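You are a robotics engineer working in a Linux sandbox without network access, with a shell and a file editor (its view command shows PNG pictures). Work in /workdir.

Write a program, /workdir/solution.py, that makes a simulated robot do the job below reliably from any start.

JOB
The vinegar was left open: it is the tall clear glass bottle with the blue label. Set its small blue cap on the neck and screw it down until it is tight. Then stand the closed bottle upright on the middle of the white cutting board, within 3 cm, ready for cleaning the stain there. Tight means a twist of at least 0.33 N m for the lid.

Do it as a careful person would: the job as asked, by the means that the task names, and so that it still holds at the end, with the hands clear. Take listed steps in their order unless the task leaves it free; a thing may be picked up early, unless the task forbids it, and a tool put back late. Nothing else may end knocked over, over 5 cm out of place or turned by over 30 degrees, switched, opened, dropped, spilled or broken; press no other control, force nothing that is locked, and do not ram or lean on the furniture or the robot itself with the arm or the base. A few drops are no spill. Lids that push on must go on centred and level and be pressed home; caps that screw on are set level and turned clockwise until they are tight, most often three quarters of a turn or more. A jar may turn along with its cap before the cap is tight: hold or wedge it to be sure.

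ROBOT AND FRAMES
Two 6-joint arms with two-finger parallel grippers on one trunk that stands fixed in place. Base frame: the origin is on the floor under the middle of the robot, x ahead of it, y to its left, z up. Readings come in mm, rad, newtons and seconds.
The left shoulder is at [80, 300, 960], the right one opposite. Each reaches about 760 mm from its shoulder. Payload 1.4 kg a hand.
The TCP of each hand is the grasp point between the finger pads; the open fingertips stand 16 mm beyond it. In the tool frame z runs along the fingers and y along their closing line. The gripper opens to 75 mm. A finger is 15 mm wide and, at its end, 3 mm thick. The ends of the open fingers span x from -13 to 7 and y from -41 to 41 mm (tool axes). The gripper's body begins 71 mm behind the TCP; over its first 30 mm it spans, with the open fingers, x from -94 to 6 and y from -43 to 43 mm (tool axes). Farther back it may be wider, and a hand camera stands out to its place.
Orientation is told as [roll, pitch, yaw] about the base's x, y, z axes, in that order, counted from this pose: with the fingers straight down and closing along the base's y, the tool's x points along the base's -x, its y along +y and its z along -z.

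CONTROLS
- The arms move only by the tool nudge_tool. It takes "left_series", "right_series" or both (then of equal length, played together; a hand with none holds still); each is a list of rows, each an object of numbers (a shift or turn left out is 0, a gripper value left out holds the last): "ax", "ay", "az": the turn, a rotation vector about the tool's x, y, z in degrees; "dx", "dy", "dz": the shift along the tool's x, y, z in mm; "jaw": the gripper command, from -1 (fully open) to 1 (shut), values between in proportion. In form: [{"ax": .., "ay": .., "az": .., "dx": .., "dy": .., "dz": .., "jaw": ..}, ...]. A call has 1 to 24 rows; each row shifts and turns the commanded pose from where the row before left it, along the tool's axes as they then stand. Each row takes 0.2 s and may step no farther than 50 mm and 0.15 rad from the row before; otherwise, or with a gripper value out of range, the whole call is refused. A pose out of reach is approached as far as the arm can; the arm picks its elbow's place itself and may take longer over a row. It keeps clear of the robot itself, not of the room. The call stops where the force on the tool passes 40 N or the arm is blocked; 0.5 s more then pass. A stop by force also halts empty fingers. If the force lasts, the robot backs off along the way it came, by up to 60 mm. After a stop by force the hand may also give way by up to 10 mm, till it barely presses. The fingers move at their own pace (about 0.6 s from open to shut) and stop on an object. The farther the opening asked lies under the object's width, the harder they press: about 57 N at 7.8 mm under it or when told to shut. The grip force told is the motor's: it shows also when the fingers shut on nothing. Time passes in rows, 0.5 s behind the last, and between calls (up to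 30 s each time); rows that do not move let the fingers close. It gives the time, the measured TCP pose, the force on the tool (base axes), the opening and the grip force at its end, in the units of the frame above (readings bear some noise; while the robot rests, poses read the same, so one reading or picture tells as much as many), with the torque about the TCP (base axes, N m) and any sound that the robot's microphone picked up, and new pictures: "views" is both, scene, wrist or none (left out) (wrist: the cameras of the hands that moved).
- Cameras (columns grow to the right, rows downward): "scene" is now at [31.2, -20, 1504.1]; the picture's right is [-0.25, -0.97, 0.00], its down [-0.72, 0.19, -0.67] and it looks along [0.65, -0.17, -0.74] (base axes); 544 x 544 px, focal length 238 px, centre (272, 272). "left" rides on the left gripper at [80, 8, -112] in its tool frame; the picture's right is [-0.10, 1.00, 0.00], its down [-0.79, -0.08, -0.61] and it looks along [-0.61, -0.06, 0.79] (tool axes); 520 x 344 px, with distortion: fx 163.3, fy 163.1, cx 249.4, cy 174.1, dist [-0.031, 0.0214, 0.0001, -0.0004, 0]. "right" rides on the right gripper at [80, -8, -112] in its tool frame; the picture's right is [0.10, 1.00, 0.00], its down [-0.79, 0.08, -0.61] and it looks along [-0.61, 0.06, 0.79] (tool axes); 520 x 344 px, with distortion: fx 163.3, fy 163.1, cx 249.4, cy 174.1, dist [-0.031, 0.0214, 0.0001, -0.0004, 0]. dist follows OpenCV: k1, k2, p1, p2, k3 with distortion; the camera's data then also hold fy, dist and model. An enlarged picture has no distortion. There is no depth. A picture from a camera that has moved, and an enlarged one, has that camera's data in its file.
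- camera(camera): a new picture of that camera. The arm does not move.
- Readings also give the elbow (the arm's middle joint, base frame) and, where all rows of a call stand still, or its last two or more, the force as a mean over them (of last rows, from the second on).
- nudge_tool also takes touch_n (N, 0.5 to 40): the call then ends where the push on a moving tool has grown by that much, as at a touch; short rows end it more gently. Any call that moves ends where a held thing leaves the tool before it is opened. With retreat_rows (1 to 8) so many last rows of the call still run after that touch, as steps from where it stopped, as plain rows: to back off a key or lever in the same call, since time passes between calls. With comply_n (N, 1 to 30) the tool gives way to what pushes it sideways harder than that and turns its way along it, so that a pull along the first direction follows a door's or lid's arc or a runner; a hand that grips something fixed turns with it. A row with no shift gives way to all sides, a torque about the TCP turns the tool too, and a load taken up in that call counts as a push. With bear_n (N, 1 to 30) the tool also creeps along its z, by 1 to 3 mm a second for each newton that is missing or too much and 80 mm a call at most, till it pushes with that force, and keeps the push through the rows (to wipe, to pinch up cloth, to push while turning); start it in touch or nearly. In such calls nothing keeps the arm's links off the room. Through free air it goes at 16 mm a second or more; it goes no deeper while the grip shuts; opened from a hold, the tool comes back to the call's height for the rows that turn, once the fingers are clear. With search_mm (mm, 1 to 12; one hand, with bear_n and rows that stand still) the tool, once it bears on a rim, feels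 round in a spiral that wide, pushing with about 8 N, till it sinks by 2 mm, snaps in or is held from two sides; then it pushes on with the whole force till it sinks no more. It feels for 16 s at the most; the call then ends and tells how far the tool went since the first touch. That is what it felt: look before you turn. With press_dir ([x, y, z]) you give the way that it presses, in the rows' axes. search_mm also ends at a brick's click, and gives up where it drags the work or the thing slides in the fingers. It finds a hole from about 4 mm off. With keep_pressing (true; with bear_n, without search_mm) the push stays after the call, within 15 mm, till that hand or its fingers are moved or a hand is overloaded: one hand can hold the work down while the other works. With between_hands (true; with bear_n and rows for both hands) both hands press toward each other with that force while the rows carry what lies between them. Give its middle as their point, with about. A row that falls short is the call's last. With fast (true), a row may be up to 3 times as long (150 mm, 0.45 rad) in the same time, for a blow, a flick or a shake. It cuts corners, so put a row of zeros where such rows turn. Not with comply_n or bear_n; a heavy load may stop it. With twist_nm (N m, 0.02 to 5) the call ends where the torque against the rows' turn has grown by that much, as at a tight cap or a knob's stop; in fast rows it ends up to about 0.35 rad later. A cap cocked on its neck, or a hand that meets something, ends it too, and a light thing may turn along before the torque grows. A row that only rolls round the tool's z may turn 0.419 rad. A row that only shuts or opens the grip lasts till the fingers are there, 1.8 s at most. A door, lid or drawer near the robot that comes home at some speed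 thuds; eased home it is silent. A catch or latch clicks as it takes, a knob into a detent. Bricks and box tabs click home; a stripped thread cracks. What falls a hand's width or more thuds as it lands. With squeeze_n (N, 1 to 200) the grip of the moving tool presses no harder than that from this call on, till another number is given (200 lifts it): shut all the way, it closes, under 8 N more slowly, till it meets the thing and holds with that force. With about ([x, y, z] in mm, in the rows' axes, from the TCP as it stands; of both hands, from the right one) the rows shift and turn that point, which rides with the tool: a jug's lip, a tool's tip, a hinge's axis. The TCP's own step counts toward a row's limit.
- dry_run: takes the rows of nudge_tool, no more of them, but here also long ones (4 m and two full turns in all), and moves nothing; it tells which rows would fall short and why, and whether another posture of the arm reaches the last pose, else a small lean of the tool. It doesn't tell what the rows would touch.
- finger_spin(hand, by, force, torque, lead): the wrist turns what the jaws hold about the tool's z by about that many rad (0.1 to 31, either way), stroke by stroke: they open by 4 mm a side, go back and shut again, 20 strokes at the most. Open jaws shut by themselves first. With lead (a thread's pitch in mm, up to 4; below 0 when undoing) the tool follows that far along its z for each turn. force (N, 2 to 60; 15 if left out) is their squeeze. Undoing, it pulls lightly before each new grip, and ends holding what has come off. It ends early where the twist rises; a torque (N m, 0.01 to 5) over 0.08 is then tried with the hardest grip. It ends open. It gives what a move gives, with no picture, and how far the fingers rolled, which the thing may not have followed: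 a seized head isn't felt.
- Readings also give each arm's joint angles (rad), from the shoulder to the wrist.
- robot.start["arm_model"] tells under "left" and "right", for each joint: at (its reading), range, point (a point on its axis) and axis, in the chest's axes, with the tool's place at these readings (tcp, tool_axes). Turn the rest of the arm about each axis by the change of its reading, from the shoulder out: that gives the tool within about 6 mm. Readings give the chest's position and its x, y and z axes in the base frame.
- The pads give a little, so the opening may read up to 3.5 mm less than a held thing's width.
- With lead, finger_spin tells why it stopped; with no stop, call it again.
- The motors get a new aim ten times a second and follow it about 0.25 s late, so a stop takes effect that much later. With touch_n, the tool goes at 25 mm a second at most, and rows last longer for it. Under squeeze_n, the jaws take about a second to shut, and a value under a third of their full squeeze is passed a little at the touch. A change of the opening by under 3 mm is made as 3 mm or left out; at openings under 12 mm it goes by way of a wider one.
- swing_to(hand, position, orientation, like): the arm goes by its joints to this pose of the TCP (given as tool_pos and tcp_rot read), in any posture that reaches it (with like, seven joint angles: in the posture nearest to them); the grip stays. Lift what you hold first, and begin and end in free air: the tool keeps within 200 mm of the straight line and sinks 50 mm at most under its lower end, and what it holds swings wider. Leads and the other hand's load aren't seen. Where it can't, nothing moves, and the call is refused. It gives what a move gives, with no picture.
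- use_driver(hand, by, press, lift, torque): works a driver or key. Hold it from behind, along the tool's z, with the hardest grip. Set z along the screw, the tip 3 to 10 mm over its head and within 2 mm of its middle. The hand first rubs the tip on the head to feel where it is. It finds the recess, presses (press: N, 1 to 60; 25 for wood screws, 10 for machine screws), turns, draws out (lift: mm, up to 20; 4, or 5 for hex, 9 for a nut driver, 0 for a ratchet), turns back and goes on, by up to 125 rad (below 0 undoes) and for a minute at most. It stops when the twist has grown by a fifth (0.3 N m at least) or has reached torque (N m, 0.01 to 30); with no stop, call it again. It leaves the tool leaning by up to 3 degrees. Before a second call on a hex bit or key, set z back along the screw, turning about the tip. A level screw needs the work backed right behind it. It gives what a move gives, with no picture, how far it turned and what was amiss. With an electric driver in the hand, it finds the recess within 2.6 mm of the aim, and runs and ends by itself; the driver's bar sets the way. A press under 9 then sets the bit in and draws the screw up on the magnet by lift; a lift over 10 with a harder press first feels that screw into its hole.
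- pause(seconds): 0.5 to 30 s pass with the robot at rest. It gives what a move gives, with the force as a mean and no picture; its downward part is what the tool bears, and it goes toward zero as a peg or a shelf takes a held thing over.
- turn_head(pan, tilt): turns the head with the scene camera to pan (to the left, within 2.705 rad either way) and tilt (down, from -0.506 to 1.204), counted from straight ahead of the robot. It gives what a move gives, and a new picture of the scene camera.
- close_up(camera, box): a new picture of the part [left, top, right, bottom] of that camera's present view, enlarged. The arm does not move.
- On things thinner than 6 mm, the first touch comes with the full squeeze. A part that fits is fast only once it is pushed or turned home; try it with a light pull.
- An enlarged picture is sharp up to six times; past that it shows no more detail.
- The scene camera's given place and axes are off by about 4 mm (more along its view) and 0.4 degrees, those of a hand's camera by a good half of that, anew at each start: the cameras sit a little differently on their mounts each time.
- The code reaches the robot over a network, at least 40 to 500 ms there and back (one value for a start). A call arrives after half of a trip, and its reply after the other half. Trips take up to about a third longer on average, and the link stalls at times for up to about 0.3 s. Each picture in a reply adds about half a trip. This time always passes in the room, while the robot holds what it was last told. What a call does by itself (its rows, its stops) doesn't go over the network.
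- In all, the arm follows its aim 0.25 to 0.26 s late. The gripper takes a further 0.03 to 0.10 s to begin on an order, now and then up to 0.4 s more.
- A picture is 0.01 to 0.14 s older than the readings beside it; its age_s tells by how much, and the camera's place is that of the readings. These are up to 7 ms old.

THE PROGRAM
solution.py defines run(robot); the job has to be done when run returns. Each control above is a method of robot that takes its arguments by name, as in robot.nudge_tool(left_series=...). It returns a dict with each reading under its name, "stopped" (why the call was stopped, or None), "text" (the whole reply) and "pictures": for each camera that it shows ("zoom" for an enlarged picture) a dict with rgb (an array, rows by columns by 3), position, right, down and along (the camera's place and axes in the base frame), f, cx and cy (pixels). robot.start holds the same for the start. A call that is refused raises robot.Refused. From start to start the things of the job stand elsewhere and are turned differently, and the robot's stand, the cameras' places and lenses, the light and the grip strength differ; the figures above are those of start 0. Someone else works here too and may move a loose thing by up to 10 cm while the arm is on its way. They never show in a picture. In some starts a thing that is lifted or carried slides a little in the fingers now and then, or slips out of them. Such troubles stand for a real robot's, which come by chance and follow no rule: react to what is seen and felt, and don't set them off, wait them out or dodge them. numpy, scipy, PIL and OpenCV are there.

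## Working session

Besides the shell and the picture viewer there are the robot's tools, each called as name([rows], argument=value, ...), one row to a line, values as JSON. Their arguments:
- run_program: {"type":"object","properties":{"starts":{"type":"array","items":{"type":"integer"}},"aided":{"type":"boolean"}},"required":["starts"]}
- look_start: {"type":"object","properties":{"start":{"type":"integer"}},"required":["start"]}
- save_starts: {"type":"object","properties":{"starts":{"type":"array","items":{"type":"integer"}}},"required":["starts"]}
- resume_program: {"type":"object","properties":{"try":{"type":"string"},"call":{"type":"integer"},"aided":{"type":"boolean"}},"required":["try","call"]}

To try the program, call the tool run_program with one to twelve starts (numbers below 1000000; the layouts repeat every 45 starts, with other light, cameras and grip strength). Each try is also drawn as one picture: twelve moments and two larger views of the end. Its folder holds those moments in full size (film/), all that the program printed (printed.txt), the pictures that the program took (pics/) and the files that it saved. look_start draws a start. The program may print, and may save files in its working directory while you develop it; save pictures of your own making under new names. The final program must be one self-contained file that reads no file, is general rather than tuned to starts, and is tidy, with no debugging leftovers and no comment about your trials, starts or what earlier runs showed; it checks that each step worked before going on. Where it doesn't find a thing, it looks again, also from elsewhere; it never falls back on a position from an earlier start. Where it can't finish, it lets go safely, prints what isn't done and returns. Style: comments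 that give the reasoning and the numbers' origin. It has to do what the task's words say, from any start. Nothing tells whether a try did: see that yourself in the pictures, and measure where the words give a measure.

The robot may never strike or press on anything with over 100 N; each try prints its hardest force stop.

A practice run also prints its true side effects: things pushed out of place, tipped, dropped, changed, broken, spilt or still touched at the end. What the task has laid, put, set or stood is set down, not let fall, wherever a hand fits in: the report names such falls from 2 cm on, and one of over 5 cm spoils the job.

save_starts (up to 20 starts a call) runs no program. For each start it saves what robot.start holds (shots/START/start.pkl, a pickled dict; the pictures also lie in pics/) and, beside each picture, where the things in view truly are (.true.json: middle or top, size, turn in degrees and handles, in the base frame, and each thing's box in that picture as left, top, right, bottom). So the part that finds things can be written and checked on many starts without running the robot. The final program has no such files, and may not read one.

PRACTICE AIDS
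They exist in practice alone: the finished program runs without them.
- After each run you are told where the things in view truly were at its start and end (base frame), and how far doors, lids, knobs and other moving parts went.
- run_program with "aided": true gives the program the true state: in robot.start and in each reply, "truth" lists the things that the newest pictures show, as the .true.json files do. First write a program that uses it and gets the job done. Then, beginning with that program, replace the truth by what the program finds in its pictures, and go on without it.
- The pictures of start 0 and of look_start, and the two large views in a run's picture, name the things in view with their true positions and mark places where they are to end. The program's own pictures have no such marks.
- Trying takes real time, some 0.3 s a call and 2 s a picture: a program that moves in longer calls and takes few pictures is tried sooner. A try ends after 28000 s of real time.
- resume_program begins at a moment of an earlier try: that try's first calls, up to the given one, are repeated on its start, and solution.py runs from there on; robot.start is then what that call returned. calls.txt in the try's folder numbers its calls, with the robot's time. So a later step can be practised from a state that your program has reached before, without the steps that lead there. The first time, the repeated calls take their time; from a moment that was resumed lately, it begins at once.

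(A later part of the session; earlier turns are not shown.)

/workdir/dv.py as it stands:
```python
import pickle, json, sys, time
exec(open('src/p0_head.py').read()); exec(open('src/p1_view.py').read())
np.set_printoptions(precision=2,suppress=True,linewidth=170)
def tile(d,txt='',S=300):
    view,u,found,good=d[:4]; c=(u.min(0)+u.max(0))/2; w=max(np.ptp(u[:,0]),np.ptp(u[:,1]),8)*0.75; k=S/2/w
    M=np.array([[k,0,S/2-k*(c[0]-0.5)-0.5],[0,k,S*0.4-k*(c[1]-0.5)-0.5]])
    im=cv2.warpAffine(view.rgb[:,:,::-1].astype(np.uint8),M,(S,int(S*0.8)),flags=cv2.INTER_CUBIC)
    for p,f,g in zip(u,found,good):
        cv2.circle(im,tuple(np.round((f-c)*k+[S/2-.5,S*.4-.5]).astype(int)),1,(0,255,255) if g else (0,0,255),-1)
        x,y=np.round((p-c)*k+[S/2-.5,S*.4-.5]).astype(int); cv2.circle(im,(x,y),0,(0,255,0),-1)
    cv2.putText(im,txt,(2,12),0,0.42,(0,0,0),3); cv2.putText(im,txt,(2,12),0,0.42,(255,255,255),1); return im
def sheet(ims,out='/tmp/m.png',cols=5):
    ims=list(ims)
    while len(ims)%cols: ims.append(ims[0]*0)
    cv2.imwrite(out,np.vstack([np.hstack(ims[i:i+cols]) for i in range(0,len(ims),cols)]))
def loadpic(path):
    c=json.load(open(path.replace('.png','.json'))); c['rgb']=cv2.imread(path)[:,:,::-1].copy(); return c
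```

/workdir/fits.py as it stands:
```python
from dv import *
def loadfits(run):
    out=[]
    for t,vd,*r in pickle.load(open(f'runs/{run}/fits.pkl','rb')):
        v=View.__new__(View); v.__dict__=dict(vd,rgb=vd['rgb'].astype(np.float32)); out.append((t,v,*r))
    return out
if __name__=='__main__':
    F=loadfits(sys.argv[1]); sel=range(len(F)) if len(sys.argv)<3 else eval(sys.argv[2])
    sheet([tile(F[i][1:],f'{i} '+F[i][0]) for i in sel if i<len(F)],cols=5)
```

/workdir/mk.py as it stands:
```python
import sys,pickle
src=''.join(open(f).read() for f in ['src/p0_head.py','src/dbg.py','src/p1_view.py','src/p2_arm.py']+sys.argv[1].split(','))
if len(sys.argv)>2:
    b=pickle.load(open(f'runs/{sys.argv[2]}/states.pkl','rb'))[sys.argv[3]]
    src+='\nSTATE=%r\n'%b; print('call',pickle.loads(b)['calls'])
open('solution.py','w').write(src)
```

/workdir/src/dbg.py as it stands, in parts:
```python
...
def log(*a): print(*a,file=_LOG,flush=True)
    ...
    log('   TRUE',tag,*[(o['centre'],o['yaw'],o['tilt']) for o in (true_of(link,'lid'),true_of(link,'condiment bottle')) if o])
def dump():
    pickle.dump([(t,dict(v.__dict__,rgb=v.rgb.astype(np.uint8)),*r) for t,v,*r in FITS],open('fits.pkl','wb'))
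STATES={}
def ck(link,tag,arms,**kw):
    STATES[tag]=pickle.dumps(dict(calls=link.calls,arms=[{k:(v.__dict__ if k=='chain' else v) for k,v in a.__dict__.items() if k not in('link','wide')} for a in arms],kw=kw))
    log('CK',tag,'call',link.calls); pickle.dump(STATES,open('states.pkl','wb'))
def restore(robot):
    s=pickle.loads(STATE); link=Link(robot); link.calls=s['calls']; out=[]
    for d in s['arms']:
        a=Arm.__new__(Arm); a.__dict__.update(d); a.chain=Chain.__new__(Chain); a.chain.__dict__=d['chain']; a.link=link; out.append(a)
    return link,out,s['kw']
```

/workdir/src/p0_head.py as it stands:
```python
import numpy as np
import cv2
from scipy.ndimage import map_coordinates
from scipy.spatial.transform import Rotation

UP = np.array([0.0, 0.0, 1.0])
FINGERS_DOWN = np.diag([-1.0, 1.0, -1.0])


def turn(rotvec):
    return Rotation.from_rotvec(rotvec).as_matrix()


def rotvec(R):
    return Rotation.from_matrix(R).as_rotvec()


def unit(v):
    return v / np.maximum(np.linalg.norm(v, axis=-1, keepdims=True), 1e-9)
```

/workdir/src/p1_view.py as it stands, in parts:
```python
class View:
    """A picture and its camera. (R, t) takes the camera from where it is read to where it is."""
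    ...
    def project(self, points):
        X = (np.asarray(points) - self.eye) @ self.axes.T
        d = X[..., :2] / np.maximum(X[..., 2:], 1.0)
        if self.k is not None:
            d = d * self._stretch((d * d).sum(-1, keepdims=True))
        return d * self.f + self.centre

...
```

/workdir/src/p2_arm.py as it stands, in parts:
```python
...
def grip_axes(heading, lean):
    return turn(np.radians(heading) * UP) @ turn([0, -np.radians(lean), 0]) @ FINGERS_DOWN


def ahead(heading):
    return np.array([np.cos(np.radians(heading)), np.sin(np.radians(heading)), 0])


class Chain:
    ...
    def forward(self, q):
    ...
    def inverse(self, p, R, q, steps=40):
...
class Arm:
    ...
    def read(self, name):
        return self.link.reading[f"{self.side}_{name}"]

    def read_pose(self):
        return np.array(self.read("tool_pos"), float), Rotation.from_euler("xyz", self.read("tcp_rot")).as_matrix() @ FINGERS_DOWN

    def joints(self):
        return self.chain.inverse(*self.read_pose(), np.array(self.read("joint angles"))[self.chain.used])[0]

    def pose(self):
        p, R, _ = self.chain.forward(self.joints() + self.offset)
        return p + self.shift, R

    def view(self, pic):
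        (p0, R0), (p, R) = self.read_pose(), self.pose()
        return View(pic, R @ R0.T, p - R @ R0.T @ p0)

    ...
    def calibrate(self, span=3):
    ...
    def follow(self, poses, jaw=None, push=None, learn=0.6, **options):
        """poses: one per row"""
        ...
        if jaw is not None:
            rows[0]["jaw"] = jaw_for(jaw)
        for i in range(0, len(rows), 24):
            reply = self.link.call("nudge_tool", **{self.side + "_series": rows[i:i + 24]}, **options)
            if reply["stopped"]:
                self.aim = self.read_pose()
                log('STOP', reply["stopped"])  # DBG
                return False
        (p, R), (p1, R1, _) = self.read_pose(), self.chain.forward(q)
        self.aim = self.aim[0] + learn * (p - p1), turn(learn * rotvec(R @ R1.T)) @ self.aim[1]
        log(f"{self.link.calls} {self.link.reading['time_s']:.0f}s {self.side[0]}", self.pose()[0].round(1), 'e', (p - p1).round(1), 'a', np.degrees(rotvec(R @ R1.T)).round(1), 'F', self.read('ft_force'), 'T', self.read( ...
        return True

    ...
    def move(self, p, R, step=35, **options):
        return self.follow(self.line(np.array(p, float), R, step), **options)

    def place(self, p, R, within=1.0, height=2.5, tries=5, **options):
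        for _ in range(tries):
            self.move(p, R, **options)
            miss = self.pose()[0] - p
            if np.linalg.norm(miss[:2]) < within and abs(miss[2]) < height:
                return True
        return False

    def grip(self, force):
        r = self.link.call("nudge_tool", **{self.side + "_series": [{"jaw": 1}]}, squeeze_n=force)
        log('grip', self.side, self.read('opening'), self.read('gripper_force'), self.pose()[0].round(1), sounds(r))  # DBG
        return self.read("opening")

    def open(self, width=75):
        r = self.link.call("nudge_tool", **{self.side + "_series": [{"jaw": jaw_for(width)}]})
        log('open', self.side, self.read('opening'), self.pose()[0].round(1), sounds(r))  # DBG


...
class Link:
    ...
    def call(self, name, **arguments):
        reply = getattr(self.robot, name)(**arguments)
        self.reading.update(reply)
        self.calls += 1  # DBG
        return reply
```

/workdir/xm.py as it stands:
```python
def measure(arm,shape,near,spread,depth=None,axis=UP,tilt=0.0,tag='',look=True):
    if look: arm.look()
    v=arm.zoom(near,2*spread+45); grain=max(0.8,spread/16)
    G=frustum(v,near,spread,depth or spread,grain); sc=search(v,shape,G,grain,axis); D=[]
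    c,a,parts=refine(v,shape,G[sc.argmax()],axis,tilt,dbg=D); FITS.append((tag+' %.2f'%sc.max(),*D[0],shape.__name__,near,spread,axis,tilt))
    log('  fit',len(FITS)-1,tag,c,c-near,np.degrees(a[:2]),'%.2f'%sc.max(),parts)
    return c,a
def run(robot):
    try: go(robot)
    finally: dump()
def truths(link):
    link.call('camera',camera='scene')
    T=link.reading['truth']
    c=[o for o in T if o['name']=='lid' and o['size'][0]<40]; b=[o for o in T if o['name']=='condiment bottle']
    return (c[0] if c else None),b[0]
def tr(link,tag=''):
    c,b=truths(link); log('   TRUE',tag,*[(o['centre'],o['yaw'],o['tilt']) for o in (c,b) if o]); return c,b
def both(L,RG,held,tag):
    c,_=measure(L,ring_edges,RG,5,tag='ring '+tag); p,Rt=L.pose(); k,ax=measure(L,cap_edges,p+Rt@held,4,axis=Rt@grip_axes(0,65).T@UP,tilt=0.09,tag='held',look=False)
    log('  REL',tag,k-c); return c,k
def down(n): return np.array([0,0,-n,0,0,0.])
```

resume_program(try="011_start2", call=110, aided=true)

```text
start 2: the program ran to its end; ended at 242 s after 109 calls; force stops 0; side effects: vinegar bottle is still touched; vinegar bottle/cap is still touched; picture: runs/012_start2/film.png
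truly, at the start (base frame, mm): condiment bottle middle [600.0, 72.0, 966.0], turned -57.0 degrees; board top [626.0, -203.0, 861.0], turned 108.0 degrees; plastic board middle [626.0, -203.0, 855.0], turned 108.0 degrees; lid middle [620.0, 180.0, 859.0], turned -90.0 degrees
truly, at the end (base frame, mm): condiment bottle middle [600.0, 80.0, 967.0], turned -60.0 degrees; board top [626.0, -203.0, 861.0], turned 108.0 degrees; lid middle [600.0, 85.0, 1078.0], turned -8.0 degrees; mug middle [860.0, -20.0, 897.0], turned 110.0 degrees; plastic board middle [626.0, -203.0, 855.0], turned 108.0 degrees; teaspoon middle [940.0, 40.0, 857.0], turned -5.0 degrees; tumbler middle [1000.0, -30.0, 896.0], turned -90.0 degrees; lid middle [1035.0, 90.0, 949.0], turned -70.0 degrees; emptied jam jar middle [1035.0, 90.0, 901.0], turned -70.0 degrees; lunch plate middle [900.0, -220.0, 862.0], turned -90.0 degrees
```

```bash
cd /workdir; cut -c1-300 runs/012_start2/log.txt; python3 fits.py 012_start2
```

```text
111 98s l [ 597.2   73.  1079.9] e [-3.6 -2.  -0.7] a [ 0.3  0.2 -0.8] F [-13.4, 1.5, -3.0] T [0.07, -0.4, 0.1] o 30.1 26.0  
   TRUE stroke 0 ([602.0, 73.0, 1080.0], -137.0, 1) ([601.0, 73.0, 967.0], -58.0, 0)
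  T [0.07, -0.4, 0.1] [0.03, 0.33, 0.15] [ 597.22   72.98 1079.91] ['taken']
113 99s l [ 596.8   71.5 1081.1] e [-0.4 -1.6  1.2] a [-0.2 -0.5 -0.4] F [-5.8, 1.2, -3.4] T [0.05, -0.1, 0.01] o 30.1 26.7  
open left 48.0 [ 596.3   70.8 1081.4] 
   TRUE open ([602.0, 73.0, 1080.0], -136.0, 0) ([601.0, 73.0, 967.0], -58.0, 0)
116 103s l [ 593.5   71.5 1081.4] e [-0.7 -1.2  1.5] a [-0.2 -0.4 -0.2] F [-9.4, 6.6, -5.6] T [-0.05, 0.01, -0.1] o 48.0 0.0  
  fit 0 on [ 601.96   72.62 1075.69] [5.98 2.29 1.06] [0.01 0.27] 0.71 [1.   0.9  0.86 1.  ]
  fit 1 ring [ 604.9    72.49 1061.29] [-0.84 -0.46 -0.4 ] [0. 0.] 0.74 [1.   1.   0.71 1.  ]
  REL [-2.94  0.13 14.4 ]
120 105s l [ 599.5   73.5 1080.1] e [-0.6 -1.4 -0.7] a [ 0.1  0.2 -0.3] F [-7.5, 3.3, -3.9] T [0.01, -0.09, 0.03] o 48.0 0.1  
121 106s l [ 601.2   76.6 1081.4] e [1.1 1.6 0.6] a [-0.2 -0.2  0.4] F [-2.8, 1.4, -2.0] T [0.05, 0.02, -0.01] o 48.0 0.1  
122 107s l [ 599.6   73.3 1080.5] e [-0.5 -1.6 -0.3] a [ 0.3 -0.  -0.4] F [-2.9, 2.3, -1.3] T [-0.06, -0.03, 0.05] o 48.0 0.2  
grip left 30.1 25.9 [ 599.3   74.3 1079.9] 
   TRUE regrip ([602.0, 72.0, 1080.0], -136.0, 0) ([601.0, 72.0, 967.0], -58.0, 0)
125 116s l [ 599.    73.  1078.3] e [-4.2 -2.3 -2.5] a [ 0.6  0.4 -0.4] F [-8.2, 0.4, 0.5] T [0.17, -0.25, 0.07] o 30.1 25.5  
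   TRUE stroke 1 ([603.0, 74.0, 1080.0], 164.0, 1) ([602.0, 73.0, 967.0], -58.0, 1)
  T [0.17, -0.25, 0.07] [-0.03, 0.28, 0.09] [ 598.96   72.96 1078.31] ['taken']
127 117s l [ 598.6   72.  1079.5] e [-0.3 -1.1  1.3] a [ 0.1 -0.4 -0.3] F [2.1, -0.9, 1.5] T [0.2, -0.04, -0.01] o 30.1 25.7  
open left 48.0 [ 598.5   71.5 1079.4] 
   TRUE open ([603.0, 73.0, 1080.0], 164.0, 0) ([602.0, 73.0, 967.0], -58.0, 0)
130 122s l [ 596.3   72.6 1079. ] e [ 0.4 -0.1  0.7] a [-0.3 -0.1 -0.1] F [-5.4, 5.0, -3.0] T [0.0, -0.05, -0.12] o 48.0 0.0  
  fit 2 on [ 601.92   73.37 1075.02] [4.17 3.07 1.88] [0.74 0.27] 0.71 [1.  0.9 1.  1. ]
  fit 3 ring [ 605.13   73.17 1061.58] [-0.58 -0.53  0.55] [0. 0.] 0.75 [1.   1.   0.86 1.  ]
  REL [-3.21  0.2  13.45]
134 123s l [ 600.1   75.6 1079.8] e [-0.  -0.1 -0.3] a [-0.1 -0.1 -0.1] F [-5.5, 4.3, -3.4] T [0.0, -0.04, 0.03] o 48.0 0.0  
grip left 29.8 25.7 [ 600.8   77.4 1080.3] 
   TRUE regrip ([602.0, 72.0, 1080.0], 163.0, 0) ([602.0, 73.0, 967.0], -58.0, 0)
137 131s l [ 598.5   73.1 1078.7] e [-4.6 -3.  -1.4] a [ 0.4  0.4 -0.5] F [-10.1, 0.1, 0.0] T [0.07, -0.33, 0.11] o 29.8 26.1  
   TRUE stroke 2 ([603.0, 74.0, 1079.0], 103.0, 1) ([602.0, 73.0, 967.0], -59.0, 0)
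  T [0.07, -0.33, 0.11] [0.04, 0.28, 0.1] [ 598.54   73.08 1078.72] ['taken']
139 132s l [ 597.8   71.4 1080. ] e [-0.7 -1.8  1.2] a [-0.3 -0.3 -0.3] F [2.3, 0.2, 1.3] T [0.11, 0.05, -0.12] o 29.8 25.5  
open left 48.0 [ 598.8   73.  1079.2] 
   TRUE open ([602.0, 74.0, 1079.0], 103.0, 0) ([602.0, 73.0, 967.0], -59.0, 0)
142 137s l [ 595.2   73.1 1079. ] e [-0.3  0.3  0.3] a [ 0.1 -0.  -0. ] F [4.8, -1.9, 3.6] T [0.05, 0.09, -0.12] o 48.0 0.1  
  fit 4 on [ 602.41   73.41 1074.78] [5.07 3.01 1.21] [0.23 0.43] 0.70 [1.   0.8  0.93 0.8 ]
  fit 5 ring [ 603.41   73.41 1061.78] [-2.78 -0.33  1.  ] [0. 0.] 0.73 [1. 1. 1. 1.]
  REL [-1. -0. 13.]
146 138s l [ 600.2   76.1 1079.7] e [-0.4  0.4 -0.2] a [0.3 0.  0. ] F [-6.0, 3.7, -3.9] T [-0.01, -0.02, 0.06] o 48.0 0.1  
grip left 29.8 26.7 [ 601.2   77.9 1080. ] 
   TRUE regrip ([602.0, 73.0, 1079.0], 102.0, 0) ([602.0, 73.0, 967.0], -59.0, 0)
149 148s l [ 599.    72.6 1078.9] e [-4.6 -3.5 -1. ] a [ 0.2  0.4 -0.7] F [4.9, -1.6, 5.8] T [0.21, -0.13, 0.1] o 29.8 25.9  
   TRUE stroke 3 ([603.0, 74.0, 1078.0], 42.0, 1) ([602.0, 73.0, 967.0], -59.0, 0)
  T [0.21, -0.13, 0.1] [0.09, 0.33, 0.14] [ 599.03   72.6  1078.92] ['taken']
151 150s l [ 598.6   71.5 1079.5] e [-0.3 -1.2  0.5] a [-0.3 -0.2 -0.5] F [-3.9, -0.1, -1.3] T [0.09, -0.03, -0.06] o 29.8 26.4  
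open left 47.7 [ 599.    71.6 1076.2] 
   TRUE open ([603.0, 74.0, 1078.0], 42.0, 0) ([602.0, 73.0, 967.0], -59.0, 0)
154 154s l [ 596.6   72.4 1079. ] e [0.5 0.1 0.1] a [-0.3 -0.   0.1] F [-8.1, 6.4, -4.8] T [-0.03, -0.04, -0.11] o 47.7 0.1  
  fit 6 on [ 601.41   73.66 1073.85] [3.6  3.74 0.08] [0.54 0.36] 0.71 [1.   1.   0.93 1.  ]
  fit 7 ring [ 605.03   73.58 1061.76] [-0.16 -0.41  1.91] [0. 0.] 0.74 [1.   1.   0.86 1.  ]
  REL [-3.63  0.08 12.09]
158 156s l [ 599.1   76.2 1078.1] e [-0.5  0.2 -0.9] a [ 0.1  0.1 -0. ] F [-9.8, 6.1, -6.0] T [-0.1, -0.04, 0.03] o 47.7 0.1  
grip left 30.1 26.0 [ 600.2   77.7 1078.3] 
   TRUE regrip ([602.0, 73.0, 1078.0], 42.0, 0) ([602.0, 73.0, 967.0], -59.0, 0)
161 165s l [ 601.1   74.  1076.9] e [-1.6 -2.3 -2.2] a [-0.3  1.6  1.6] F [-9.0, -0.2, 0.2] T [0.01, -0.11, 0.64] o 29.4 27.5  
   TRUE stroke 4 ([603.0, 77.0, 1078.0], -1.0, 1) ([602.0, 75.0, 967.0], -60.0, 1)
  T [0.01, -0.11, 0.64] [0.04, 0.1, -0.36] [ 601.09   74.01 1076.89] ['taken']
163 166s l [ 601.1   73.6 1078.3] e [ 0.1 -0.3  1.3] a [-0.5  0.8  1.4] F [1.1, -1.7, 0.8] T [-0.03, 0.14, 0.38] o 29.4 27.1  
open left 48.4 [ 601.4   74.4 1076.4] 
   TRUE open ([603.0, 77.0, 1078.0], 0.0, 1) ([602.0, 75.0, 967.0], -60.0, 1)
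166 171s l [ 597.7   73.6 1077.2] e [-0.3  0.   0.3] a [-0.  -0.1 -0.2] F [-7.1, 5.0, -4.4] T [-0.03, 0.02, -0.08] o 48.4 0.1  
  fit 8 on [ 601.45   76.42 1073.32] [1.57 5.18 1.53] [1.13 1.2 ] 0.65 [1.   1.   0.86 1.  ]
  fit 9 ring [ 606.     76.13 1062.06] [ 0.77 -0.62  2.74] [0. 0.] 0.73 [1.   1.   0.93 1.  ]
  REL [-4.55  0.29 11.26]
170 172s l [ 599.1   78.2 1081.3] e [-0.5 -0.5  2.9] a [ 0. -0. -0.] F [-6.9, 3.6, -4.7] T [-0.03, -0.03, 0.08] o 48.4 0.0  
171 173s l [ 600.4   79.4 1078.4] e [ 0.8  0.6 -0.1] a [-0.3 -0.2  0.2] F [8.7, -6.8, 3.7] T [0.04, 0.07, 0.1] o 48.4 0.0  
grip left 30.1 27.6 [ 600.1   80.5 1073. ] 
   TRUE regrip ([602.0, 76.0, 1078.0], 0.0, 1) ([602.0, 75.0, 967.0], -60.0, 1)
174 184s l [ 603.5   74.8 1072.2] e [ 0.8 -4.2 -6.3] a [-0.1  1.3  1.8] F [-3.7, -2.2, 0.7] T [0.03, -0.06, 0.59] o 28.2 27.2  
   TRUE stroke 5 ([600.0, 85.0, 1078.0], -2.0, 3) ([601.0, 79.0, 968.0], -60.0, 3)
  T [0.03, -0.06, 0.59] [-0.13, -0.05, -0.44] [ 603.51   74.82 1072.18] ['taken']
176 186s l [ 604.4   73.4 1073.3] e [ 0.8 -1.3  1. ] a [-0.4  0.7  1.3] F [-2.3, -1.1, 0.9] T [0.0, 0.14, 0.45] o 28.2 27.7  
open left 48.0 [ 604.2   75.6 1073.2] 
   TRUE open ([601.0, 84.0, 1078.0], -2.0, 3) ([601.0, 79.0, 967.0], -60.0, 3)
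179 190s l [ 601.5   76.1 1070.6] e [ 0.9  1.7 -1.6] a [0.1 0.1 0.6] F [-10.3, 6.5, -5.4] T [-0.07, -0.05, -0.08] o 48.0 0.3  
  fit 10 on [ 598.86   79.91 1073.69] [-3.46  7.86  6.62] [-0.16  0.96] 0.26 [0.86 0.   0.5  1.  ]
  fit 11 ring [ 604.39   82.15 1062.39] [1.74 1.91 2.7 ] [0. 0.] 0.65 [0.71 0.8  0.79 1.  ]
  REL [-5.53 -2.25 11.3 ]
183 192s l [ 598.    80.3 1070.2] e [ 0.9 -1.9 -8.6] a [ 0.3  0.4 -0.1] F [6.0, -4.6, 0.8] T [-0.04, -0.04, 0.09] o 48.0 0.1  
184 193s l [ 597.4   82.5 1078.7] e [ 0.3  0.3 -0.1] a [0.  0.4 0.1] F [-1.7, 0.1, -2.9] T [-0.01, -0.06, 0.03] o 48.0 0.1  
grip left 30.4 26.0 [ 597.3   84.1 1080. ] 
   TRUE regrip ([601.0, 79.0, 1078.0], -2.0, 1) ([601.0, 77.0, 967.0], -60.0, 1)
187 205s l [ 601.5   79.3 1078.5] e [ 1.4 -3.3 -0.4] a [-0.1  0.5  1.2] F [-10.2, -0.9, -0.3] T [-0.03, -0.08, 0.58] o 28.2 27.4  
   TRUE stroke 6 ([600.0, 88.0, 1079.0], -4.0, 3) ([600.0, 81.0, 968.0], -60.0, 3)
  T [-0.03, -0.08, 0.58] [-0.22, -0.02, -0.43] [ 601.51   79.26 1078.46] ['taken']
189 206s l [ 602.3   78.5 1079.4] e [ 0.8 -0.7  0.9] a [-0.1  0.5  1. ] F [-12.4, -0.5, 0.8] T [0.06, -0.05, 0.44] o 28.2 27.3  
open left 48.4 [ 602.7   79.4 1084. ] 
   TRUE open ([600.0, 87.0, 1079.0], -3.0, 3) ([600.0, 81.0, 968.0], -60.0, 3)
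192 210s l [ 597.5   79.2 1083. ] e [-1.1  0.4  4.5] a [-0.3 -0.5 -0.3] F [-6.5, 5.4, -3.8] T [0.0, -0.04, -0.06] o 48.4 0.0  
  fit 12 on [ 599.29   85.   1074.1 ] [-1.09  8.5   0.77] [-0.22  3.06] 0.56 [1.  0.9 1.  1. ]
  fit 13 ring [ 609.89   84.01 1062.77] [ 6.81 -1.32  2.67] [0. 0.] 0.63 [0.64 1.   0.64 0.1 ]
  REL [-10.6    0.99  11.33]
196 212s l [ 597.9   85.2 1075.6] e [ 0.4 -2.1 -3.7] a [ 0.1  0.2 -0.2] F [5.9, -4.2, 2.0] T [0.05, 0.0, 0.05] o 48.4 0.1  
197 213s l [ 597.7   89.  1080.2] e [0.2 1.6 1. ] a [0.1 0.2 0.4] F [-1.2, 0.9, -3.7] T [-0.04, -0.08, 0.0] o 48.4 0.0  
198 214s l [ 597.5   85.3 1078.9] e [ 0.1 -2.1 -0.4] a [ 0.  -0.3 -0.3] F [8.6, -4.3, 3.5] T [0.08, 0.05, 0.02] o 48.4 0.0  
grip left 30.4 25.9 [ 597.    85.8 1077.9] 
   TRUE regrip ([600.0, 83.0, 1078.0], -3.0, 2) ([600.0, 79.0, 967.0], -60.0, 2)
201 224s l [ 600.8   84.3 1076.2] e [ 0.3 -3.3 -3.1] a [-0.1  1.3  1.8] F [-12.8, -1.3, 0.2] T [-0.02, 0.08, 0.69] o 28.5 26.6  
   TRUE stroke 7 ([598.0, 94.0, 1079.0], -5.0, 5) ([599.0, 84.0, 968.0], -60.0, 5)
  T [-0.02, 0.08, 0.69] [-0.13, -0.24, -0.39] [ 600.84   84.34 1076.16] ['taken']
203 226s l [ 601.1   83.9 1077.4] e [ 0.2 -0.3  1.1] a [-0.6  0.6  1.3] F [-1.9, -2.2, 0.4] T [0.02, 0.1, 0.46] o 28.2 26.5  
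open left 48.4 [ 602.4   86.4 1076.7] 
   TRUE open ([599.0, 88.0, 1079.0], -5.0, 4) ([600.0, 81.0, 968.0], -60.0, 4)
206 230s l [ 596.8   85.7 1079.8] e [-1.1  1.8  3.6] a [-0.2 -0.2 -0. ] F [-5.8, 4.3, -3.7] T [-0.05, -0.02, -0.1] o 48.4 0.1  
  fit 14 on [ 598.38   85.93 1074.06] [-1.28  4.36  3.01] [-0.61  3.21] 0.66 [1.   1.   0.93 1.  ]
  fit 15 ring [ 601.35   85.05 1062.02] [-0.82 -1.21  1.97] [0. 0.] 0.64 [0.5  0.8  0.64 1.  ]
  REL [-2.97  0.88 12.03]
210 232s l [ 595.6   89.8 1074.4] e [-1.   1.6 -4.7] a [0.4 0.5 0.1] F [8.6, -5.9, 3.6] T [-0.01, -0.05, 0.03] o 48.4 0.1  
211 233s l [ 597.3   88.4 1084.1] e [0.8 0.1 4.9] a [-0.3 -0.4  0.2] F [-2.7, 1.2, -2.3] T [0.03, -0.04, 0.04] o 48.4 0.1  
212 234s l [ 597.3   88.  1079.5] e [ 0.8 -0.3  0.3] a [-0.2 -0.4 -0. ] F [0.8, -0.8, -0.3] T [-0.01, -0.06, 0.08] o 48.4 0.1  
grip left 30.1 26.8 [ 597.2   87.9 1078.4] 
   TRUE regrip ([599.0, 84.0, 1078.0], -5.0, 2) ([600.0, 79.0, 967.0], -60.0, 2)
STOP stopped in row 11 (left hand): the torque grew by the amount asked; the commanded pose is now the measured one
   TRUE stroke 8 ([600.0, 85.0, 1078.0], -8.0, 3) ([600.0, 80.0, 967.0], -60.0, 3)
  T [-0.03, 0.04, -0.11] [0.16, -0.03, 0.12] [ 602.75   85.55 1078.37] ['taken']
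  fit 16 ring stop [ 600.67   82.23 1062.47] [ 2.29 -3.7   1.41] [0. 0.] 0.71 [0.71 0.8  0.71 1.  ]
  fit 17 held [ 597.43   84.16 1074.03] [-6.12  1.64  0.7 ] [0.48 2.52] 0.67 [0.93 0.8  1.   1.  ]
  REL stop [-3.24  1.93 11.56]
CK stop call 219
```

```bash
cd /workdir; sed -i 's/^RO, RI, RH = .*/RO, RI, RH = 15.42, 13.7, 2.05/' src/p1_view.py
cat > x7.py <<'E'
def tw(t): return np.array([0,0,0,0,0,1000.*t])
def go(robot):
    link,(L,R),kw=restore(robot); RG,held=kw['RG'],kw['held']
    held=held*[1,0,1]; hold=R.pose()
    def at(h,z=0): return CP+z*UP-grip_axes(h,65)@held,grip_axes(h,65)
    p,Rt=L.pose(); CP=p+Rt@held; h=-15; total=0
    def twist(): return (L.read('torque')[2]-R.read('torque')[2])/2
    while twist()<0.2:
        if h<=-55:
            L.move(*at(h),learn=0); L.open(48)
            L.follow([at(h) for h in np.arange(-50,6,5)],learn=0); h=5
            k,ax=measure(L,cap_edges,CP,8,tilt=0.09,tag='on'); c,_=measure(L,ring_edges,k-14*UP,3,tag='ring',look=False); log('  REL',k-c)
            CP=k+2.5*ahead(95); L.place(*at(5),1.5,2.5,3)
            L.grip(30); tr(link,'regrip'); p,Rt=L.pose(); CP=p+Rt@held
        L.follow([at(a) for a in h-np.linspace(2.5,10,4)],push=down(2.5),learn=0); h-=10; total+=10
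        p,Rt=L.pose(); CP[:2]+=0.6*(p+Rt@held-CP)[:2]
        log('  T',h,total,L.read('torque'),R.read('torque'),twist())
    tr(link,'snug'); ck(link,'snug',(L,R),CP=CP,held=held,h=h)
    L.grip(60)
    for i in range(8):
        t=twist()
        R.follow([hold],push=tw(t)+down(2),learn=0)
        h-=2.5; L.follow([at(h)],push=down(2.5)-tw(t),learn=0)
        log('  T',h,L.read('torque'),R.read('torque'),twist()); tr(link)
E
python3 mk.py xm.py,x7.py 011_start2 down
```

```text
call 110
```

resume_program(try="011_start2", call=110, aided=true)

```text
start 2: the program ran to its end; ended at 188 s after 91 calls; force stops 0; side effects: vinegar bottle is still touched; vinegar bottle/cap is still touched; picture: runs/013_start2/film.png
truly, at the start (base frame, mm): condiment bottle middle [600.0, 72.0, 966.0], turned -57.0 degrees; board top [626.0, -203.0, 861.0], turned 108.0 degrees; plastic board middle [626.0, -203.0, 855.0], turned 108.0 degrees; lid middle [620.0, 180.0, 859.0], turned -90.0 degrees
truly, at the end (base frame, mm): condiment bottle middle [601.0, 73.0, 967.0], turned -60.0 degrees; lid middle [600.0, 73.0, 1078.0], turned -8.0 degrees; mug middle [860.0, -20.0, 897.0], turned 110.0 degrees; plastic board middle [626.0, -203.0, 855.0], turned 108.0 degrees; teaspoon middle [940.0, 40.0, 857.0], turned -5.0 degrees; tumbler middle [1000.0, -30.0, 896.0], turned -90.0 degrees; lid middle [1035.0, 90.0, 949.0], turned -70.0 degrees; lunch plate middle [900.0, -220.0, 862.0], turned -90.0 degrees; emptied jam jar middle [1035.0, 90.0, 901.0], turned -70.0 degrees
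```

```bash
cd /workdir; grep -E "  T |TRUE|REL|heard|CK|grip" runs/013_start2/log.txt | cut -c1-220
```

```text
  T -25 10 [0.0, -0.01, 0.09] [-0.05, -0.1, -0.06] 0.075
  T -35 20 [-0.01, -0.19, 0.15] [0.11, 0.13, 0.05] 0.049999999999999996
  T -45 30 [0.06, 0.01, 0.13] [0.11, 0.01, 0.08] 0.025
  T -55 40 [0.0, -0.16, 0.07] [0.03, -0.03, -0.01] 0.04
  REL [ 0.59  0.28 14.32]
grip left 30.4 26.4 [ 598.9   76.7 1080.6] 
   TRUE regrip ([602.0, 72.0, 1080.0], -137.0, 0) ([601.0, 72.0, 967.0], -58.0, 0)
  T -5 50 [0.0, 0.12, 0.1] [0.08, 0.12, 0.07] 0.015
  T -15 60 [0.01, -0.04, 0.12] [0.01, 0.16, -0.02] 0.06999999999999999
  T -25 70 [0.1, 0.15, 0.06] [0.06, -0.06, 0.02] 0.019999999999999997
  T -35 80 [0.04, -0.14, 0.09] [-0.03, 0.01, -0.04] 0.065
  T -45 90 [0.04, -0.05, 0.14] [0.02, -0.01, -0.07] 0.10500000000000001
  T -55 100 [0.08, -0.15, 0.08] [0.04, 0.1, 0.02] 0.03
  REL [ 0.68  0.34 13.74]
grip left 29.8 26.3 [ 600.3   74.8 1080.5] 
   TRUE regrip ([602.0, 72.0, 1079.0], 162.0, 0) ([601.0, 73.0, 967.0], -58.0, 0)
  T -5 110 [-0.01, -0.02, 0.08] [-0.18, 0.07, -0.03] 0.055
  T -15 120 [-0.13, -0.17, 0.14] [0.05, 0.09, -0.01] 0.07500000000000001
  T -25 130 [0.04, -0.02, 0.07] [-0.07, -0.02, -0.07] 0.07
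  T -35 140 [0.0, -0.17, 0.11] [-0.05, -0.02, -0.04] 0.075
  T -45 150 [0.12, -0.03, 0.07] [0.02, 0.02, -0.03] 0.05
  T -55 160 [0.07, -0.15, 0.09] [-0.01, 0.06, -0.02] 0.055
  REL [ 0.43  0.24 13.19]
grip left 29.8 26.6 [ 600.2   76.9 1080.6] 
   TRUE regrip ([602.0, 73.0, 1079.0], 101.0, 0) ([602.0, 73.0, 967.0], -58.0, 0)
  T -5 170 [0.01, 0.04, 0.11] [0.14, 0.02, -0.01] 0.06
  T -15 180 [-0.03, -0.08, 0.06] [-0.02, 0.13, -0.03] 0.045
  T -25 190 [0.01, -0.1, 0.1] [-0.08, -0.05, -0.06] 0.08
  T -35 200 [0.03, -0.2, 0.14] [-0.03, 0.1, -0.05] 0.095
  T -45 210 [0.0, -0.13, 0.1] [-0.02, 0.03, -0.12] 0.11
  T -55 220 [0.1, -0.03, 0.07] [-0.11, 0.03, -0.02] 0.045000000000000005
  REL [ 0.52  0.23 12.73]
grip left 30.1 27.2 [ 599.3   77.1 1079.5] 
   TRUE regrip ([602.0, 73.0, 1078.0], 42.0, 0) ([602.0, 73.0, 967.0], -58.0, 0)
  T -5 230 [0.19, 0.15, 0.12] [-0.1, -0.02, -0.07] 0.095
  T -15 240 [0.21, 0.13, 0.12] [-0.05, 0.01, -0.03] 0.075
  T -25 250 [0.23, 0.1, 0.21] [0.0, 0.03, -0.1] 0.155
  T -35 260 [0.01, -0.03, 0.46] [0.02, -0.03, -0.22] 0.34
   TRUE snug ([603.0, 75.0, 1078.0], 6.0, 1) ([602.0, 74.0, 967.0], -59.0, 1)
CK snug call 176
grip left 29.8 54.3 [ 600.    76.1 1078.1] 
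  T -37.5 [-0.06, -0.26, 0.61] [0.08, 0.2, -0.41] 0.51
   TRUE  ([602.0, 75.0, 1078.0], 3.0, 1) ([602.0, 74.0, 967.0], -59.0, 1)
  T -40.0 [0.11, 0.02, 0.67] [-0.03, -0.03, -0.65] 0.66
   TRUE  ([602.0, 75.0, 1078.0], 0.0, 0) ([602.0, 74.0, 967.0], -59.0, 0)
  T -42.5 [0.16, -0.02, 0.73] [0.04, -0.02, -0.68] 0.7050000000000001
   TRUE  ([601.0, 74.0, 1078.0], -3.0, 0) ([601.0, 74.0, 967.0], -59.0, 0)
  T -45.0 [0.0, -0.14, 0.69] [0.11, -0.05, -0.63] 0.6599999999999999
   TRUE  ([601.0, 74.0, 1078.0], -5.0, 0) ([601.0, 73.0, 967.0], -59.0, 0)
  T -47.5 [0.04, -0.22, 0.71] [0.19, 0.01, -0.6] 0.655
   TRUE  ([601.0, 73.0, 1078.0], -7.0, 0) ([601.0, 73.0, 967.0], -59.0, 0)
  T -50.0 [0.13, -0.06, 0.71] [0.05, 0.07, -0.57] 0.6399999999999999
   TRUE  ([601.0, 73.0, 1078.0], -8.0, 0) ([601.0, 73.0, 967.0], -59.0, 0)
  T -52.5 [0.06, -0.12, 0.81] [0.04, 0.13, -0.56] 0.685
   TRUE  ([601.0, 73.0, 1078.0], -8.0, 0) ([601.0, 73.0, 967.0], -59.0, 0)
  T -55.0 [0.03, 0.03, 0.71] [-0.11, 0.15, -0.72] 0.715
   TRUE  ([600.0, 73.0, 1078.0], -8.0, 0) ([601.0, 73.0, 967.0], -60.0, 0)
```

```bash
cd /workdir; tail -42 runs/013_start2/log.txt | grep -v "  T \|TRUE" | cut -c1-200; tail -3 runs/013_start2/calls.txt; cat runs/013_start2/printed.txt
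```

```text
173 167s l [ 599.2   75.8 1079. ] e [-0.1 -1.6 -0.5] a [ 0.5 -0.4  0.1] F [8.4, -4.7, 6.3] T [0.21, 0.13, 0.12] o 30.1 27.3  
174 169s l [ 599.3   75.7 1079.1] e [-0.  -1.  -0.4] a [ 0.2 -0.4  0.2] F [8.1, -5.0, 6.9] T [0.23, 0.1, 0.21] o 30.1 27.8  
175 170s l [ 600.    76.  1078.4] e [ 0.5 -0.3 -1.1] a [-0.3  0.3  1.3] F [1.0, -2.2, 3.1] T [0.01, -0.03, 0.46] o 30.1 26.5  
CK snug call 176
grip left 29.8 54.3 [ 600.    76.1 1078.1] 
178 172s r [603.5  75.4 942.7] e [1.9 0.  0.5] a [ 0.1 -0.  -0.6] F [12.1, 6.5, 3.1] T [-0.05, 0.23, -0.42] o 63.2 55.3  
179 173s l [ 599.4   75.5 1077.9] e [-0.4 -0.7 -1.6] a [-0.2  0.4  0.4] F [-11.4, 0.6, -0.3] T [-0.06, -0.26, 0.61] o 29.8 55.1  
181 174s r [601.5  77.7 942.3] e [-0.1  2.3  0.1] a [ 0.3 -0.1 -0.2] F [-0.2, -0.4, 1.0] T [0.16, 0.16, -0.49] o 63.2 54.6  
182 175s l [ 598.7   74.4 1078.2] e [-1.2 -1.8 -1.3] a [-0.1  0.1  0. ] F [-1.5, -1.5, 1.0] T [0.11, 0.02, 0.67] o 29.8 54.7  
184 177s r [601.4  77.2 941.9] e [-0.2  1.8 -0.3] a [ 0.3 -0.1 -0.1] F [-11.8, -2.8, -0.4] T [0.14, -0.01, -0.52] o 63.2 53.9  
185 178s l [ 598.    73.6 1077.9] e [-1.9 -2.7 -1.6] a [-0.1 -0.1 -0.5] F [-6.2, 0.0, 0.8] T [0.16, -0.02, 0.73] o 29.8 54.4  
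187 179s r [601.4  77.  942.1] e [-0.2  1.6 -0.1] a [ 0.3 -0.1  0. ] F [-6.3, -1.6, 0.0] T [0.17, -0.09, -0.6] o 62.9 54.0  
188 180s l [ 597.    72.7 1078.1] e [-2.9 -3.6 -1.4] a [ 0.  -0.1 -0.8] F [-7.2, 0.5, -0.1] T [0.0, -0.14, 0.69] o 29.8 54.3  
190 181s r [601.4  76.5 942. ] e [-0.2  1.1 -0.2] a [ 0.2 -0.1  0.1] F [-6.5, -2.5, -0.5] T [0.21, -0.04, -0.55] o 62.9 54.3  
191 182s l [ 597.    72.5 1078. ] e [-3.  -3.8 -1.5] a [ 0.1 -0.  -0.7] F [-6.5, 0.1, -0.3] T [0.04, -0.22, 0.71] o 29.8 54.6  
193 183s r [601.1  77.4 941.9] e [-0.5  2.  -0.3] a [ 0.2 -0.   0.1] F [-7.6, -2.3, -0.9] T [0.14, 0.02, -0.56] o 62.9 53.2  
194 184s l [ 596.9   71.7 1077.6] e [-3.1 -4.7 -1.9] a [-0.1  0.1 -0.7] F [-10.0, 0.8, 1.0] T [0.13, -0.06, 0.71] o 29.4 54.2  
196 185s r [601.9  75.8 942.9] e [0.3 0.4 0.7] a [ 0.1 -0.1 -0. ] F [7.1, 5.0, 0.3] T [0.06, 0.13, -0.59] o 62.9 54.3  
197 186s l [ 597.    71.3 1077.5] e [-3.1 -5.1 -2. ] a [-0.3  0.3 -0.6] F [-12.1, 0.6, -0.2] T [0.06, -0.12, 0.81] o 29.4 53.3  
199 187s r [600.9  77.  942.5] e [-0.7  1.6  0.3] a [ 0.3 -0.2 -0. ] F [8.2, 4.9, 3.8] T [-0.13, 0.22, -0.62] o 62.9 53.5  
200 188s l [ 596.9   70.8 1077.9] e [-3.3 -5.7 -1.7] a [-0.3  0.2 -0.5] F [-4.2, -0.6, 0.0] T [0.03, 0.03, 0.71] o 29.4 52.6  
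199 186.9 s nudge_tool
200 187.8 s nudge_tool
201 187.9 s camera
```

```bash
cd /workdir; python3 - <<'E'
s=open('src/p2_arm.py').read()
s=s.replace("""        (p, R), (p1, R1, _) = self.read_pose(), self.chain.forward(q)
""","""        (p, R), (p1, R1, _) = self.read_pose(), self.chain.forward(q)
        JL.append((self.side, q, self.chain.inverse(*self.aim, q)[0], self.joints(), way, J, self.read('ft_force'), self.read('torque')))  # DBG
""")
open('src/p2_arm.py','w').write(s)
s=open('src/dbg.py').read()
s=s.replace("FITS=[]","FITS=[]; JL=[]").replace("def dump():\n","def dump():\n    pickle.dump(JL,open('jl.pkl','wb'))\n")
open('src/dbg.py','w').write(s)
E
cat > x8.py <<'E'
def szoom(link,view,lo,hi):
    u=view.project(np.array(np.meshgrid(*zip(lo,hi))).reshape(3,-1).T)
    half=min(np.ptp(u,axis=0).max()/2,272); mid=np.clip((u.min(0)+u.max(0))/2,half,544-half)
    return link.call('close_up',camera='scene',box=[int(round(v)) for v in np.r_[mid-half,mid+half]])['pictures']['zoom']
def go(robot):
    link=Link(robot); L,R=Arm(link,'left'),Arm(link,'right')
    for a,s,p in((L,1,[320,400,960]),(R,-1,[270,-500,960])):
        a.calibrate(9)
        a.move(p,grip_axes(20*s,25),learn=0); a.calibrate()
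    r=link.call('turn_head',pan=-0.05,tilt=0.75); w=r['pictures']['scene']; v=View(w); T=r['truth']
    P=dict(wide=w,truth=T,a=szoom(link,v,[450,-100,850],[850,330,1083]),b=szoom(link,v,[430,-530,850],[830,120,861]))
    pickle.dump(P,open('scene.pkl','wb'))
    rs=np.random.RandomState(int(link.reading['left_tool_pos'][0]*10))
    L.move([400,280,1050],grip_axes(-10,50),learn=0)
    p0=np.array([560,200,1130.]); A=grip_axes(-15,65); L.move(p0,A,learn=0); p=p0
    for i in range(24):
        p=p0+0.5*(p-p0)+rs.randn(3)*rs.choice([1.5,4,12]); L.move(p,A,learn=0)
E
python3 mk.py xm.py,x8.py
```

```text
(no output)
```

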